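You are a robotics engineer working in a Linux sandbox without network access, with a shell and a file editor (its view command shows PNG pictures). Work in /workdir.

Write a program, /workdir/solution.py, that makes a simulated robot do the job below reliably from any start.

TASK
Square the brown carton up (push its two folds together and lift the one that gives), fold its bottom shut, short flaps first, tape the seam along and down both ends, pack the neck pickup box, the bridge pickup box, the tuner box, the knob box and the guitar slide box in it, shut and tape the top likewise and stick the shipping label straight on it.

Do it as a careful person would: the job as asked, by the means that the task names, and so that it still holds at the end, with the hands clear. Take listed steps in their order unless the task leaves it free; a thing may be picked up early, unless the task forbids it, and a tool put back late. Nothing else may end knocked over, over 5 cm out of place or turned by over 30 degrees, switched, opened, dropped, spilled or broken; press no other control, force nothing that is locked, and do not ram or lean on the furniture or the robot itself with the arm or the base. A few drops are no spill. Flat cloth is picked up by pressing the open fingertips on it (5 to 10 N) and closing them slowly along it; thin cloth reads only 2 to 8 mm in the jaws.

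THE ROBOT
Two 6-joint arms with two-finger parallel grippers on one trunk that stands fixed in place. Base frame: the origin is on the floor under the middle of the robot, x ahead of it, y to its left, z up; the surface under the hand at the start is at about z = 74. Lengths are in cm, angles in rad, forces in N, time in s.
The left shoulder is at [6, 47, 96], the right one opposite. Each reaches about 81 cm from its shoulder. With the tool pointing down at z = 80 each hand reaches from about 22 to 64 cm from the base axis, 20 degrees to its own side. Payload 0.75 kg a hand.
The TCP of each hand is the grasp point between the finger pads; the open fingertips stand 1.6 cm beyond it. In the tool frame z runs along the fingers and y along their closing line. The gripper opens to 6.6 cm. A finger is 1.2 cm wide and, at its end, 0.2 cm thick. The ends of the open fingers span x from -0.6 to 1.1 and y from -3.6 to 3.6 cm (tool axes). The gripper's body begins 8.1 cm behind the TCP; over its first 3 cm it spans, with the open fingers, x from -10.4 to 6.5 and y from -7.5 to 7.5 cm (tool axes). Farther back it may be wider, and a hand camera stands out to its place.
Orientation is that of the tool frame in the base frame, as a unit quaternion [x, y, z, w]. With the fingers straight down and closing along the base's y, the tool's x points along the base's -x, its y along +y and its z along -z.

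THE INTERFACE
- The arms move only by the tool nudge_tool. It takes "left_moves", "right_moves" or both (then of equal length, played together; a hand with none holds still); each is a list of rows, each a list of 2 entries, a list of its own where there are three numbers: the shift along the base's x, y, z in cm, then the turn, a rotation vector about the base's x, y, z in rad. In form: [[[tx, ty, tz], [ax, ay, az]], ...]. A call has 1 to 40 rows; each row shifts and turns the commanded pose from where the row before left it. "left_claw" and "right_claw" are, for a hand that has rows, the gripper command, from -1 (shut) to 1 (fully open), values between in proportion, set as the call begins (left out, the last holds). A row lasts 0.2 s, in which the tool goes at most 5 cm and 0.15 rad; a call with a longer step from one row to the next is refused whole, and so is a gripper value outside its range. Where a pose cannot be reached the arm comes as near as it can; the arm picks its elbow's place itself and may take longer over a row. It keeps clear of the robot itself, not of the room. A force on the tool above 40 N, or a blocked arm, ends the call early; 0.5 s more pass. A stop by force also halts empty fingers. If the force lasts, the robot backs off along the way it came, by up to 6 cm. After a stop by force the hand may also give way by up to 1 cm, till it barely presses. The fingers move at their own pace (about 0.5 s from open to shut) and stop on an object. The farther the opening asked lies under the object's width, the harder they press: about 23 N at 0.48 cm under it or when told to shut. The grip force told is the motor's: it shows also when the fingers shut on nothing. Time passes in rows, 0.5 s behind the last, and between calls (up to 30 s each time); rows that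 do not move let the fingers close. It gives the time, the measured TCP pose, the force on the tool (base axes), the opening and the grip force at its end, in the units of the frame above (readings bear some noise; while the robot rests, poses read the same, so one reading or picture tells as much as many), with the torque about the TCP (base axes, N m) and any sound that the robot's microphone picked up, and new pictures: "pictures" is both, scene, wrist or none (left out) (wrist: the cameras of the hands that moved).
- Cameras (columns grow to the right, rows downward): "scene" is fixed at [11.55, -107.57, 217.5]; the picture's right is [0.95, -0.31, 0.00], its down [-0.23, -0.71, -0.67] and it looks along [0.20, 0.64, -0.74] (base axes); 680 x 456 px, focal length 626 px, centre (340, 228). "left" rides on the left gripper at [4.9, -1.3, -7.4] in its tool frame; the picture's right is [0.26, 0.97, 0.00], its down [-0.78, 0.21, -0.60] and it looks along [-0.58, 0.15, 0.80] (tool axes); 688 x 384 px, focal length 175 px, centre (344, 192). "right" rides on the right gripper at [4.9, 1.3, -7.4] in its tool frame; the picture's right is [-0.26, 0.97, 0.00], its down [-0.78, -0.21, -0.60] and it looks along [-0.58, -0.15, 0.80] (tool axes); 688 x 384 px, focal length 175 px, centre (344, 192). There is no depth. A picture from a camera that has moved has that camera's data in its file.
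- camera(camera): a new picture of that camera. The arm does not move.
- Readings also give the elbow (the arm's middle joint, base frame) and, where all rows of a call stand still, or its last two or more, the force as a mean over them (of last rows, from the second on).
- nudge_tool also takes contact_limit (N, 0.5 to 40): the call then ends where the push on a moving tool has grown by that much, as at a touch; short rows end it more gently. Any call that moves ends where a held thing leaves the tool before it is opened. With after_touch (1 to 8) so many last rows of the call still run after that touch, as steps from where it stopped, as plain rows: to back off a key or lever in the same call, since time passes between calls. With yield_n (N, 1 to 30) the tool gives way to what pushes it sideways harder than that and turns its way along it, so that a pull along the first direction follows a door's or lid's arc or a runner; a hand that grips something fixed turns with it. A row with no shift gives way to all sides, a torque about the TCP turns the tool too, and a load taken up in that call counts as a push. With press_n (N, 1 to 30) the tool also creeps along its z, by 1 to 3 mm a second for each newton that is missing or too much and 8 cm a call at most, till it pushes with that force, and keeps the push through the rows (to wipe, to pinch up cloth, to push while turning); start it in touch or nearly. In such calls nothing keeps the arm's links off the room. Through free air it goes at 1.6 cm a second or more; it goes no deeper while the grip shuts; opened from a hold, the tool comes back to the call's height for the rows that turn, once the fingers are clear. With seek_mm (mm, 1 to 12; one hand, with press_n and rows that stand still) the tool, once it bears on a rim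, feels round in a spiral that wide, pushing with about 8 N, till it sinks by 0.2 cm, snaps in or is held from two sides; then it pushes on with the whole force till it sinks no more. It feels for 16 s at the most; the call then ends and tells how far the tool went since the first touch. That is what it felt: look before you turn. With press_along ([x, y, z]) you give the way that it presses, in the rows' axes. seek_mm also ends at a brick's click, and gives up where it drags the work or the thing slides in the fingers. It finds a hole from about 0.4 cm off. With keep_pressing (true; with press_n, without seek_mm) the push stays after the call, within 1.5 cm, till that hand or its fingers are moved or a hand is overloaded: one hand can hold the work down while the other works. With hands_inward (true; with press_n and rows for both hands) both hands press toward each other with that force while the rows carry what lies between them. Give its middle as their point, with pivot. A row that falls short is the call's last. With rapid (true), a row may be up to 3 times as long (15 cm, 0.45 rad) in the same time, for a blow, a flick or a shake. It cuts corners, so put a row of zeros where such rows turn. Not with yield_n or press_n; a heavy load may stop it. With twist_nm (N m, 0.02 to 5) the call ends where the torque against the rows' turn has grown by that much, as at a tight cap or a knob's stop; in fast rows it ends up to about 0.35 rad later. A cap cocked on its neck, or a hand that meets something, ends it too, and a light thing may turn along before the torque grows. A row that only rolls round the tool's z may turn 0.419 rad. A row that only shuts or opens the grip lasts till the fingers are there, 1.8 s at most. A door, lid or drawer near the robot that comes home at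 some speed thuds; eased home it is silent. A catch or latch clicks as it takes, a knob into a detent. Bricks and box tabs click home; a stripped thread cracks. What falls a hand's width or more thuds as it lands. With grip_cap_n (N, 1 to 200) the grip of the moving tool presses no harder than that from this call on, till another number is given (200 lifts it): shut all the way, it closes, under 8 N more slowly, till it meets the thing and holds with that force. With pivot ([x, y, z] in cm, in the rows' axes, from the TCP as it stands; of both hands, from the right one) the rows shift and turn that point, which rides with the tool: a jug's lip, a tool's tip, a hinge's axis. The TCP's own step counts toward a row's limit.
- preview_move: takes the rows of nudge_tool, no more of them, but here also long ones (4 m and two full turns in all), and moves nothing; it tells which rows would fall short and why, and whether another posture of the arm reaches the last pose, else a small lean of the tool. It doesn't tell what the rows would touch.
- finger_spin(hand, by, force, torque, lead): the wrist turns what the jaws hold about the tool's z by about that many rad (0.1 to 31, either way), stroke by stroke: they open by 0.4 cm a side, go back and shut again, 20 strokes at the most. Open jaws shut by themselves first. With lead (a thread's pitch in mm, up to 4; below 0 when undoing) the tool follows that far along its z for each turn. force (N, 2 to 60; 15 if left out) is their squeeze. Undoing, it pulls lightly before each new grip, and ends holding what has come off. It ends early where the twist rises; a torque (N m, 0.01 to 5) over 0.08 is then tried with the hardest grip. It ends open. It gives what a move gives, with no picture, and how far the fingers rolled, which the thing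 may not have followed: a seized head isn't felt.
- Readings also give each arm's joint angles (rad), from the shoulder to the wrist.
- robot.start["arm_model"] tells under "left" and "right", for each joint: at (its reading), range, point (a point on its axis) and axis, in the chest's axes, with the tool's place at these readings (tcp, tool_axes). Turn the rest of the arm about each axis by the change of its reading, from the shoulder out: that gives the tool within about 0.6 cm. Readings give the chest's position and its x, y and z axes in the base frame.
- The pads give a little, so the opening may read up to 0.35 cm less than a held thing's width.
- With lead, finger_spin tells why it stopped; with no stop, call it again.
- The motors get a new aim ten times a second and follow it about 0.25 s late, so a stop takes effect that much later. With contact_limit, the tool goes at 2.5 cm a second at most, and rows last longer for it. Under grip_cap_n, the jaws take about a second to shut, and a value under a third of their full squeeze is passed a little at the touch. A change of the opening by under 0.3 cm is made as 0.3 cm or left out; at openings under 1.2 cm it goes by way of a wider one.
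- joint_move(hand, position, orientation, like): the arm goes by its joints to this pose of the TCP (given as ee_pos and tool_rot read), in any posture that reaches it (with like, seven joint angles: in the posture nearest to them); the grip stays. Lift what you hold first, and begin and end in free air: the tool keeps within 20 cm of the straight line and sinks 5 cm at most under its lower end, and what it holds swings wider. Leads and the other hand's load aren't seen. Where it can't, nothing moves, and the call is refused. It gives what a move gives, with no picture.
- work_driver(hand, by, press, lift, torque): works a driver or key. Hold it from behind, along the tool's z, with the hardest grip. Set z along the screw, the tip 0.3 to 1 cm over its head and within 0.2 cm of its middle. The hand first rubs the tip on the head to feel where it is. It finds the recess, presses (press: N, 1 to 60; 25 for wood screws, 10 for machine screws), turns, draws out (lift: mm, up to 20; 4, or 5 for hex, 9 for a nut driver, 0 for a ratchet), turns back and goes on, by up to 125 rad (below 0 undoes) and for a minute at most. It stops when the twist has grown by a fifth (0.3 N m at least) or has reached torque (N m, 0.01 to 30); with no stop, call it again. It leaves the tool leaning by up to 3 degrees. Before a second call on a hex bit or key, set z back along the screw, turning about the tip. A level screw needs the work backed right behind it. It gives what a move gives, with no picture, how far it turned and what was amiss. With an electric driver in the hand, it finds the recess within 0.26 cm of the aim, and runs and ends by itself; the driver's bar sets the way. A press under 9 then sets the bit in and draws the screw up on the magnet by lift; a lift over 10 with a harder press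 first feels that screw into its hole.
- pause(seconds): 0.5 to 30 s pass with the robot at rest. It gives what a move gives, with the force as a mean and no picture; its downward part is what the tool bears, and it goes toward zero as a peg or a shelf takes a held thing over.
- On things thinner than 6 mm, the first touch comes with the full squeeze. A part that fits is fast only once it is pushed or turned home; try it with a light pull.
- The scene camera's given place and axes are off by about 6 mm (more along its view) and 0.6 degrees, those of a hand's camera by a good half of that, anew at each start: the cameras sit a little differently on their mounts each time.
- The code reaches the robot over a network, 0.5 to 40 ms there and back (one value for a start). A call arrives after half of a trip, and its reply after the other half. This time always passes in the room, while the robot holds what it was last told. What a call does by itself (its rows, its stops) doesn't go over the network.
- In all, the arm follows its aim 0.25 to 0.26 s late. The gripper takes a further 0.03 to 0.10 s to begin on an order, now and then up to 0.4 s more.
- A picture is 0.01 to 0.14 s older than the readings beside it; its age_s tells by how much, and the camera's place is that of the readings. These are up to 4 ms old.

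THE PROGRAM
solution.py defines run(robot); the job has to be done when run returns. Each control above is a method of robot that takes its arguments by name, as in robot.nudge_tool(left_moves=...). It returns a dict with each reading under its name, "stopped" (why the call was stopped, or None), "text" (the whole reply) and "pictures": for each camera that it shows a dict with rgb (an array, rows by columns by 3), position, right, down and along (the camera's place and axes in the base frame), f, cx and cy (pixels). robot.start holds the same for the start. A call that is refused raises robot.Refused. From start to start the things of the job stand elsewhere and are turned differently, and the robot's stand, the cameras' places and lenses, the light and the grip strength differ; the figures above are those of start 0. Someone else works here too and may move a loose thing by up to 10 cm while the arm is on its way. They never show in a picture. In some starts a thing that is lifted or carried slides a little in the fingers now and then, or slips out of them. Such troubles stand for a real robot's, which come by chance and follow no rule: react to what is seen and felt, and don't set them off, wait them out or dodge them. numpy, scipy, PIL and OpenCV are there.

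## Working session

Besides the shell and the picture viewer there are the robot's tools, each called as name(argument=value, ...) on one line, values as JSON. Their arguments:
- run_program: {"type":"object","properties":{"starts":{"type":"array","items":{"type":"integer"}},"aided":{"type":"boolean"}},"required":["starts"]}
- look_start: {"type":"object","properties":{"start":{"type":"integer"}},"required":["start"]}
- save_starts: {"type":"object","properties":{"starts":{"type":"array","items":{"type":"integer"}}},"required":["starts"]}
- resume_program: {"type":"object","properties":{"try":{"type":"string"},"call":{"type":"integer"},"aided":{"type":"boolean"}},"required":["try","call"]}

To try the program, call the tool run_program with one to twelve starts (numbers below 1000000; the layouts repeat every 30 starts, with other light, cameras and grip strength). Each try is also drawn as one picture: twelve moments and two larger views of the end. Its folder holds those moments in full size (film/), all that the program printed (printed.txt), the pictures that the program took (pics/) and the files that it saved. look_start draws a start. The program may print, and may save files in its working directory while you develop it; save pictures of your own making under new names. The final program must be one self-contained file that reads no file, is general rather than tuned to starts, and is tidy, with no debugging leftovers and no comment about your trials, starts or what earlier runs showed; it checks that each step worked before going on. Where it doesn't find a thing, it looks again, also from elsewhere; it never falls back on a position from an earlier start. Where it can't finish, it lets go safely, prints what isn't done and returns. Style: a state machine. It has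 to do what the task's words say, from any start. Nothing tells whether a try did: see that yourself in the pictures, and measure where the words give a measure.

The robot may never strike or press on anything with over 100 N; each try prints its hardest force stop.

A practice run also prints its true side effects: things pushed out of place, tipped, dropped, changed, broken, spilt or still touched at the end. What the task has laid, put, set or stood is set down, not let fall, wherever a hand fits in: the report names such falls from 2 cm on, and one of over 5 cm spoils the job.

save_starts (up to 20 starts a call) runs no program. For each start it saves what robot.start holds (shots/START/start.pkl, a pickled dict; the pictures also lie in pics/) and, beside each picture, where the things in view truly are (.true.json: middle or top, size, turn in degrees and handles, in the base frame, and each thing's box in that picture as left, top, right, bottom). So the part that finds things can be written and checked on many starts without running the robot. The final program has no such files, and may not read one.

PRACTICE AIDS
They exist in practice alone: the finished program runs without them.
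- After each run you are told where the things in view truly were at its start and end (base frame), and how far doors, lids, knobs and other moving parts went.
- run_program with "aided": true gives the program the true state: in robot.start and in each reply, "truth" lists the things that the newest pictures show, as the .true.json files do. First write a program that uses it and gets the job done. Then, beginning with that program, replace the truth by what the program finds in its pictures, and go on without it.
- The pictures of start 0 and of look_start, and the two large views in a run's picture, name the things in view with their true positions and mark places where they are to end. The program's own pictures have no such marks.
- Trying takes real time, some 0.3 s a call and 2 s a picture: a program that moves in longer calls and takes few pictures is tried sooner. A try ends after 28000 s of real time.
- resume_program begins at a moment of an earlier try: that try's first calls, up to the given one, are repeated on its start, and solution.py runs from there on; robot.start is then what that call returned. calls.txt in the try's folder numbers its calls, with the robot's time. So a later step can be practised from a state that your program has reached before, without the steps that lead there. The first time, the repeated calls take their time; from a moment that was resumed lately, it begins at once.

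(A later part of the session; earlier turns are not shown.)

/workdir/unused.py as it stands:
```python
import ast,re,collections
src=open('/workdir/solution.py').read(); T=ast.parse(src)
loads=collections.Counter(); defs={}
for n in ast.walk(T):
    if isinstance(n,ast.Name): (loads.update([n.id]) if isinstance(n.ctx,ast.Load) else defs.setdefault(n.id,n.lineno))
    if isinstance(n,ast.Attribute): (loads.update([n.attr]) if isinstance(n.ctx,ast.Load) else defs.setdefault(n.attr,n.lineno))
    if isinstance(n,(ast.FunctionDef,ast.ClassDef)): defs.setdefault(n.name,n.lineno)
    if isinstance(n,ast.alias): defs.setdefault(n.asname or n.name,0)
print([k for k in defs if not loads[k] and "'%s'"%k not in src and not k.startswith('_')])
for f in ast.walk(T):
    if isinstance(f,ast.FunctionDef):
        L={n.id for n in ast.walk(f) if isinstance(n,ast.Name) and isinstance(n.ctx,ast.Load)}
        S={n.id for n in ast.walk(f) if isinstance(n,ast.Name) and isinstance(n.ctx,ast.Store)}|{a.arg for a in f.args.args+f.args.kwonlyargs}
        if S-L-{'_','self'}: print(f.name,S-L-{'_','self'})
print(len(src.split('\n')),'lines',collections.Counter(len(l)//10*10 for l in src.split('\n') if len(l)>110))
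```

```bash
cd /workdir && ./b.sh final && python3 unused.py; awk 'length>130' solution.py | head; rm -rf new_139; cp -r new new_139; cp solution.py solution_139.py; cat new/job.py
```

```text
[]
2108 lines Counter({110: 82, 120: 61, 130: 4})


# ---------------------------------------------------------------- the state machine

class Job(Packing):
    """Each state does one step, checks it and gives the next state; a step that fails is let go of and tried again."""
    STATES = ('survey', 'park_gun', 'clear_bench', 'bring_to_bench', 'square_up', 'stand_carton', 'fold_bottom', 'tape_bottom',
              'turn_over', 'open_top', 'pack_boxes', 'fold_top', 'tape_top', 'put_label', 'return_gun', 'done')
    TRIES = 6

    def __init__(self, robot):
        super().__init__(robot)
        self.state, self.failures = self.STATES[0], Counter()

    def work(self):
        while self.state != 'done':
            try:
                self.state = getattr(self, self.state)() or self.STATES[self.STATES.index(self.state) + 1]
            except (Failed, self.robot.Refused, np.linalg.LinAlgError, cv2.error) as why:
                print('%s: %s' % (self.state, why))
                self.failures[self.state] += 1
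                self.let_go(why)
                if self.failures[self.state] == self.TRIES:
                    print('Not done:', ', '.join(self.STATES[self.STATES.index(self.state):-1]))
                    return

    def let_go(self, why):
        """Sets down what is held, and takes the hands up and away."""
        for arm in self.arm.values():
            arm.reset()
        if isinstance(why, Slipped):
            self.load = None
        by_hand = [partial(step, h) for step in (self.leave_carton, self.rest) for h in HANDS]
        for step in [self.unload, self.unload, self.lower, self.withdraw] + by_hand:
            with suppress(Failed, self.robot.Refused):
                step()

    def unload(self):
        if self.load:
            self.load[1]()

    def lower(self):
        """Lets a load that could not be put in its place down on what is under it."""
        (hand, _), self.load, height = self.load or (None, None), None, np.inf
        while hand and self.arm[hand].pose.p[2] < height - 1:
            height = self.arm[hand].pose.p[2]
            self.press(hand, 5, rows=25)

    def withdraw(self):
        self.grip(**{h: min(6.6, arm.width + 1.5) for h, arm in self.arm.items() if not (self.nipped and arm is self.left)})
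        self.move(**{h: back_off(arm.goal, 4) if arm.goal.R[2, 2] > -.77 else arm.raised(arm.goal, arm.goal.p[2] + 4)
                     for h, arm in self.arm.items()}, step=1)

    def leave_carton(self, hand):
        """Backs a hand off along its fingers until they are clear of the flaps, however these stand."""
        if self.carton:
            ways = [back_off(self.arm[hand].goal, by) for by in range(16)]
            flaps = [(self.carton.frame, np.add((WIDE, LONG, DEEP), 2 * FLAP))]
            self.move(**{hand: next((pose for pose in ways if clearance([pose(TIP)], flaps) > 2), ways[-1])}, step=1.5)

    def survey(self):
        self.travel(95, **VANTAGES[0], left_claw=1, right_claw=1)
        views = self.look('right')
        self.rest('right')
        views += self.look('scene', 'left')
        for thing in [self.flat, self.gun, self.label] + self.items:
            if not self.pick_out(thing, views):
                self.find(thing, *HANDS)
        self.see_wall()

    def park_gun(self):
        self.move_gun(PARK)

    def clear_bench(self):
        for item in self.items * 2:
            inner, hands = {'left': 19, 'right': 32}[item.hand], self.fold_points(self.fold_place())
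            if (item.corners(item.pose)[:, 1] * SIDE[item.hand]).min() < inner or clearance(hands, item.boxes()) < .6:
                self.move_aside(item, inner + 5, hands)

    def bring_to_bench(self):
        if self.failures['bring_to_bench']:
            for thing in [self.flat] + self.items:
                self.find(thing, *HANDS)
            self.rest()
            self.clear_bench()
        shift, turn = self.find(self.flat, *HANDS).gap(BENCH)
        if shift > 2 or turn > .09:
            if clearance(self.fold_points(self.fold_place()), self.label.boxes()) < .3:
                self.push_flat()
            self.carry_flat()
        shift, turn = self.flat.pose.gap(BENCH)
        if shift > 2.5 or turn > .11:
            raise Failed('the flat carton did not come to the bench')

    def square_up(self):
        if self.failures['square_up']:
            if self.see_tube(3, 25, 50, 75, 90) > 80:
                return
            if self.flat.angle < 10 and self.flat.pose.gap(BENCH)[0] > 3:
                return 'bring_to_bench'
        self.pin_flat((.56, .66, .46)[self.failures['square_up'] % 3])
        if not self.lift_fold():
            raise Failed('the fold did not give')

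    def stand_carton(self):
        if not self.carton:
            self.stand_up()
        self.find_carton()

    def fold_bottom(self):
        self.fold_flaps(107, 3.6)

    def fold_flaps(self, deepest, low):
        again = self.failures[self.state]
        if again:
            self.see_flaps()
            if self.displaced(MIDDLE, 4.5):
                self.shift(MIDDLE)
                self.rest()
                self.see_flaps()
        loose = self.carton.upper[:2].min() < 72
        if loose:
            if again and self.carton.upper[2:].max() > -5:
                self.splay_longs(35)
            if self.carton.upper[2:].min() < -25:
                self.gather()
            self.fold_shorts(deepest)
            self.pinch_near(low)
        self.fold_far(pinching=loose)
        self.fold_near()
        if self.carton.upper[:2].min() < 72 or self.carton.upper[2:].min() < 30:
            raise Failed('the flaps are not folded in')

    def displaced(self, spot, by):
        """Whether the carton stands more than so many cm, or the like in its turn, off a spot."""
        shift, turn = self.carton.frame.gap(spot + UP * (self.carton.frame.p[2] - TABLE))
        return max(shift, 20 * turn) > by

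    def tape_bottom(self):
        self.find_carton(survey=self.failures[self.state] > 0)
        if not self.taped:
            if self.displaced(STATION, 3.5):
                self.shift(STATION)
            self.tape_seam()
        self.taped = False
        if min(self.tape_cover()) < .8:
            raise Failed('the tape does not cover the seam and both ends')

    def turn_over(self):
        if self.failures['turn_over']:
            self.to_ends()
            self.see_stance()
        if self.carton.on_skirt or self.carton.tilt:
            self.flip(MIDDLE + (-1, 0, 0))
        elif self.displaced(MIDDLE, 4):
            self.shift(MIDDLE)

    def open_top(self):
        self.splay_shorts()
        self.splay_longs(100)
        if self.carton.upper.max() > -15:
            raise Failed('the flaps do not stay open')
        self.rest()

    def pack_boxes(self):
        for item in self.items:
            if item.pose:
                other = HANDS[item.hand == 'left']
                if self.arm[other].goal.gap(REST[other])[0] > 5:
                    self.rest(other)
                self.pack(item)
                self.failures[self.state] = 0
        self.rest('right')

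    def fold_top(self):
        self.fold_flaps(103, 3.9)

    def tape_top(self):
        self.tape_bottom()

    def put_label(self):
        if not self.nipped and not (self.failures['put_label'] and self.see_label() is not None):
            clear = level_pose(42, np.clip(self.gun_home.p[1] + 25, -2, 12), 20)
            self.find_carton()
            if self.displaced(clear, 3.5):
                self.shift(clear)
            self.rest('right')
            self.peel_label()
        if self.nipped:
            self.stick_label()
        label = self.see_label()
        if label is None:
            raise Failed('the label is not on the carton')
        if abs(label[2]) > 8:
            print('Not done well: the label lies %.0f degrees askew' % abs(label[2]))
        self.rest()

    def return_gun(self):
        self.move_gun(self.gun_home)


def run(robot):
    Job(robot).work()
```

```bash
cd /workdir && cat new/shut.py
```

```text
# ---------------------------------------------------------------- folding the flaps

def on_short(hand, angle, r=6., off=.5):
    """A point just outside the short flap on a hand's side when it is folded by `angle`."""
    s = SIDE[hand]
    return vec(0, s * 11.15, 4.7) + Rx(s * angle) @ vec(0, s * off, r)


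def on_long(side, angle, y, r=6., off=.5):
    """A point just outside the near (-1) or far (1) long flap when it is folded by `angle`."""
    return vec(side * 8.15, y, 5.05) + Ry(-side * angle) @ vec(side * off, 0, r)


def from_end(hand, y, z, tilt=42):
    """A hand that points in from its end of the carton, with its fingertips over the seam."""
    return place((0, SIDE[hand] * y, z), tool(-90 * SIDE[hand], tilt))


def prod(hand, angle):
    """A hand on its short flap, which it follows without sliding."""
    point = on_short(hand, angle, np.interp(angle, (60, 110), (5.6, 4.7)), .2)
    return place(point, tool(-90 * SIDE[hand], np.interp(angle, (0, 70), (60, 42))))


def fork(y, z, lean=0., gap=4., x=-6.1):
    """The left hand astride the near long flap, its inner fingertip at (x, y, z) over the short flap."""
    return place((x, y, z), Ry(lean) @ tool(-90, 42), (.25, gap / 2, 1.6))


class Folding(Squaring):
    def to_ends(self):
        self.rest(at={h: self.carton.frame @ from_end(h, 19, 16) for h in HANDS})

    def find_carton(self, **how):
        """Looks for the upright carton from where the free hands are; failing that from other places, and then from its ends."""
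        for vantage in [None] + VANTAGES:
            if vantage:
                self.rest(at=vantage)
            with suppress(Failed):
                box = self.see_carton(**how)
                if not vantage:
                    return box
                break
        self.to_ends()
        return self.see_carton(**how)

    def fold_shorts(self, deepest):
        """Folds both short flaps in, and leaves the right hand holding its flap down."""
        box = self.find_carton()
        first = min(self.carton.upper[:2]) - 22
        above = {h: box @ (prod(h, first) + (0, SIDE[h] * 2.5, 4)) for h in HANDS}
        self.travel(92, **above, left_claw=claw(4), right_claw=claw(4))
        self.move(**{h: box @ prod(h, first) for h in HANDS})
        box = self.see_carton()
        self.move(**{h: [box @ prod(h, a) for a in np.linspace(first, deepest, 10)] for h in HANDS}, step=.8, free=False)
        self.move(left=[box @ from_end('left', 7.5, 9), box @ from_end('left', 14, 9.5)], step=1.5)
        self.move(left=box @ fork(14, 9, 0, 6.6), right=box @ from_end('right', 7.4, 4.1, 46),
                  left_claw=1, right_claw=-1, free=False)

    def pinch_near(self, low):
        """Folds the left short flap down again and draws the near long flap in, so that it keeps both short ones down."""
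        longs = self.carton.upper[2:]
        box = self.see_carton(flaps=(56, 95, *longs), loaded=['right'])
        forks = lambda *steps: [box @ fork(*step) for step in steps]
        self.reach(left=forks((14, 9, 0, 6.6)))
        self.move(left=forks((7.3, 8.5, 0, 6.6), (7.3, low, 0, 6.6)), step=.9, free=False)
        self.move(left=forks((7.3, low)), step=.7, free=False, left_claw=claw(4))
        self.move(left=forks((7.3, low, 15, 3), (7.3, low, 28, 3)), turn=.06, free=False, left_claw=claw(3))
        self.move(left=forks((7.6, 4.2, 38, 1.4, -6.3), (8.2, 4.9, 50, 1.4, -6.3)),
                  turn=.05, step=.6, free=False, left_claw=claw(1.4))
        self.grip(left=0)
        self.press('left', 12, keep=True, rows=5)
        self.move(right=[box @ from_end('right', 7, 8), box @ from_end('right', 12, 16)], step=1.5)
        self.see_carton('scene', 'right', flaps=(90, 86, 50, longs[1]))

    def on_far(self, angle, off=.5, r=7., out=0):
        """The right hand on the far long flap: at its middle, or with `out` at its end."""
        point = on_long(1, angle, -min(1.5, angle / 20) - 5.8 * out, r, off)
        return self.carton.frame @ place(point, tool(75 + 15 * out, 46 + 3 * out))

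    def fold_far(self, pinching):
        """Folds the far long flap and holds it down; the left hand makes room and leaves, if it is `pinching` the near one."""
        self.move(right=[self.on_far(0, 4.5) + shift for shift in ((-3, -9, 5), (0, -5, 3), (0, -2, -1))], right_claw=-1)
        self.move(right=[self.on_far(a) for a in (0, 15, 30, 45, 57)], step=.6, free=False)
        if pinching:
            leaning, back = self.left.pose, rot(self.carton.frame.R[:, 1] * np.radians(-30))
            self.move(left=place(leaning(TIP) + UP * .5, back @ leaning.R), turn=.06, free=False)
            self.see_carton(flaps=(88, 87, 20, 52), loaded=HANDS)
        self.move(right=[self.on_far(a, r=5.5, out=1) for a in (58, 76, 92)], step=.7, free=False)
        self.press('right', 11, keep=True, rows=6)
        box = self.carton.frame
        if pinching:
            self.grip(left=1.4, wait=5)
            out = self.left.goal + box.R @ vec(.8, 0, 2.2)
            self.move(left=out, step=.8)
            self.move(left=[back_off(out, 2), back_off(out, 2) + box.R[:, 1] * 6], step=.8, left_claw=claw(4))
        if self.see_carton(flaps=(90, 90, self.carton.upper[2], 90), loaded=['right']).gap(box)[0] > 3:
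            raise Failed('the carton has slid under the hands')

    def fold_near(self):
        """Folds the near long flap too, and lets both go."""
        near = lambda angle, off=.5, r=6.8: self.carton.frame @ place(on_long(-1, angle, 3, r, off), tool(-90, 44))
        self.move(left=[near(0, 2.5) + self.carton.frame.R[:, 1] * 12, near(0, 2.5)], left_claw=-1)
        self.move(left=[near(a) for a in (10, 25, 45)] + [near(a, r=6.5) for a in (60, 78, 96)], step=.6, free=False)
        self.press('left', 6, rows=5)
        self.move(left=[near(70), near(40), near(40) + vec(0, 12, 3)],
                  right=[self.on_far(70, out=1), self.on_far(40, out=1), self.on_far(40, out=1) + vec(0, -7, 3)])
        self.see_carton(flaps=(88, 88, 49, 49), survey=True)

    def see_flaps(self):
        """Looks at the upper flaps from both ends."""
        self.find_carton(survey=True)
        self.to_ends()
        self.see_carton(survey=True)

    def splay_shorts(self):
        """Bends the upper short flaps outward, so that they stay out of the way."""
        short = lambda h, a, up=0: self.carton.frame @ place(on_short(h, a, 6, -.6) + (-1.5, 0, up), tool(0, 5))
        for h in HANDS:
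            self.swing(h, short(h, 0, 6) + self.carton.frame.R[:, 1] * SIDE[h] * 3, 1, **{h + '_claw': -1})
        self.see_carton()
        self.reach(**{h: [short(h, 14, 5), short(h, 14)] for h in HANDS})
        self.move(**{h: [short(h, a) for a in (0, -20, -40, -60, -85)] for h in HANDS}, step=.8, free=False)
        self.move(**{h: [short(h, -50, 1), short(h, -20, 5)] for h in HANDS}, step=1.5)
        self.see_carton(flaps=(-35, -35, *self.carton.upper[2:]))

    def splay_longs(self, by):
        """Bends the upper long flaps outward by so many degrees; they spring about half way back."""
        box, first = self.carton.frame, max(0, *self.carton.upper[2:]) + 12
        ways = {'left': (-1, tool(-90, 42)), 'right': (1, tool(75, 46))}
        last = {'left': -by, 'right': -by * 1.08}

        def long(hand, angle, up=0):
            (side, fingers), y = ways[hand], -.8 * (hand == 'right') * (angle < -10)
            return box @ place(on_long(side, angle, y, 6.3, -.6) + UP * up, fingers)
        self.reach(**{h: [long(h, first, 6), long(h, first)] for h in HANDS}, left_claw=-1, right_claw=-1)
        self.move(**{h: [long(h, a) for a in np.linspace(first, last[h], 7)] for h in HANDS}, step=.8, free=False)
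        self.move(**{h: [long(h, -.6 * by, 1), long(h, -.4 * by, 7)] for h in HANDS}, step=1.5)
        self.see_carton(flaps=(*self.carton.upper[:2], -.45 * by, -.45 * by), survey=True)

    def gather(self):
        """Brings the splayed long flaps back nearly upright."""
        box = self.find_carton()

        def under(x, y, z):
            far = place((x + np.interp(x, (9, 15), (.8, 0)), y, z), tool(np.interp(x, (9, 15), (78, 66)), 44))
            return {'left': box @ place((-x, max(y, -7), z), tool(-90, 30)), 'right': box @ far}
        both = lambda *steps: {h: [under(*step)[h] for step in steps] for h in HANDS}
        self.travel(92, **under(17, -12, 12.5), left_claw=-1, right_claw=-1)
        self.move(**both((17, -12, 8.3)))
        self.move(**both((15, -8.5, 8.3), (11.5, -7, 10), (8.2, -6, 11)), step=.8, free=False)
        self.move(**both((13, -6.5, 11), (13, -6.5, 15)), step=1.5)
        self.to_ends()
        self.carton.upper[2:] = -15


# ---------------------------------------------------------------- carrying the carton

def clasp(hand, out, z, lean=16):
    """A hand whose pads' ends bear on an end wall, in the carton's frame."""
    return place((0, SIDE[hand] * (LONG / 2 + out), z), tool(-90 * SIDE[hand], 90 - lean))


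class Carrying(Folding):
    def squeeze(self, hand):
        """How far a hand aims into its end wall: less where the carton is stiff, and least for the stretched left arm."""
        return 1.8 if self.carton.on_skirt or self.carton.tilt else 1.05 - .45 * SIDE[hand]

    def close_in(self, hold, left_width):
        """Clasps the carton; `hold(hand, out)` is the pose of a hand that far off its end wall, in the carton's frame."""
        for h in HANDS:
            opening = {h + '_claw': claw(left_width if h == 'left' else 6.6)}
            self.swing(h, self.carton.frame @ hold(h, 2.5) + UP * 7, -SIDE[h], **opening)
        self.move(**{h: self.carton.frame @ hold(h, 2.5) for h in HANDS})
        box = self.see_carton()
        self.reach(**{h: box @ hold(h, 1.5) for h in HANDS})
        self.move(**{h: box @ hold(h, -self.squeeze(h)) for h in HANDS}, step=.5, free=False)
        return box

    def open_out(self):
        box = self.carton.frame
        self.move(**{h: self.arm[h].goal + box.R[:, 1] * SIDE[h] * 3.8 + UP * .5 for h in HANDS}, step=.6)
        box = self.see_carton()
        self.move(**{h: box @ clasp(h, 4, 15) for h in HANDS})

    def shift(self, to):
        """Carries the carton to another place."""
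        lift, rest, z = (2.5, 0, 2) if self.carton.on_skirt else (1.2, .8, 3.3)
        both = lambda *frames: {h: [f @ clasp(h, -self.squeeze(h), z) for f in frames] for h in HANDS}
        start = self.close_in(lambda hand, out: clasp(hand, out, z), 6.6)
        end = to + UP * (start.p[2] - TABLE)
        self.move(**both(start + UP * lift), step=.6, free=False)
        self.move(**both(*[start.toward(end, t) + UP * lift for t in np.linspace(0, 1, 6)]), step=1, turn=.06, free=False)
        self.move(**both(end + UP * rest), step=.5, free=False)
        self.carton.frame = end
        self.open_out()

    def see_lag(self, frame):
        """By how many degrees the carton lags behind the hands, which would have it stand on its bottom in this frame."""
        guesses = [Carton(frame, (0, 0, 0, 0), (90, 90, 90, 90), lag).figures() for lag in (0, 20, 45, 70)]
        fit = self.best_fit(Carton.shape, guesses, np.r_[1.5, 1, 3, 1, np.zeros(9), 9], self.look(loaded=HANDS), .22)
        return fit.figures[-1] if fit else None

    def flip(self, to):
        """Turns the carton about its length and sets it down on its taped bottom.

        The left fingertips are the pivot. The right hand is set askew against its arm's give, so that both fingers bear.
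        """
        def hold(hand, out, angle):
            turn = Ry(180 - angle)
            if hand == 'left':
                return clasp(hand, out, -1, np.interp(angle, (0, 180), (9, 20))) + turn @ vec(0, 0, 2.4)
            square = Pose(R=Ry(192 - angle)) @ clasp(hand, out, 0, np.interp(angle, (0, 95, 180), (-16, -6, 16)))
            return amended(square, np.r_[turn @ vec(0, 0, 1.3), 0, 0, 6.5 * (out < 0)])
        both = lambda *steps: {h: [f @ hold(h, -self.squeeze(h) - angle / 400, angle) for f, angle in steps] for h in HANDS}
        first, high = (0, .4) if self.carton.on_skirt else (90, 2)
        start, end = self.close_in(lambda hand, out: hold(hand, out, first) + UP * high, 0), to + UP * (ON_BOTTOM - .6)
        a, b = (frame + UP * (TABLE + 18 - frame.p[2]) for frame in (start, end))
        self.move(**both((a, first)), step=.8, free=False)
        self.move(**both(*[(a.toward(b, t), first) for t in np.linspace(0, 1, 6)]), step=1.2, turn=.06, free=False)
        self.move(**both(*[(b, angle) for angle in range(first, 181, 15)]), turn=.07, free=False)
        lag = self.see_lag(b)
        turned = 180 + np.clip(lag or 0, 0, 30)
        self.move(**both((b, turned)), turn=.07, free=False)
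        self.move(**both((end + UP * 2.5, turned)), step=1, free=False)
        down = both((end, turned))
        self.carton = Carton(to + UP * ON_BOTTOM, (0, 0, 0, 0), (90, 90, 90, 90))
        self.move(**down, step=.4, free=False)
        if lag is None or lag > 35:
            raise Failed('the carton was not seen to turn with the hands')
        self.open_out()
```

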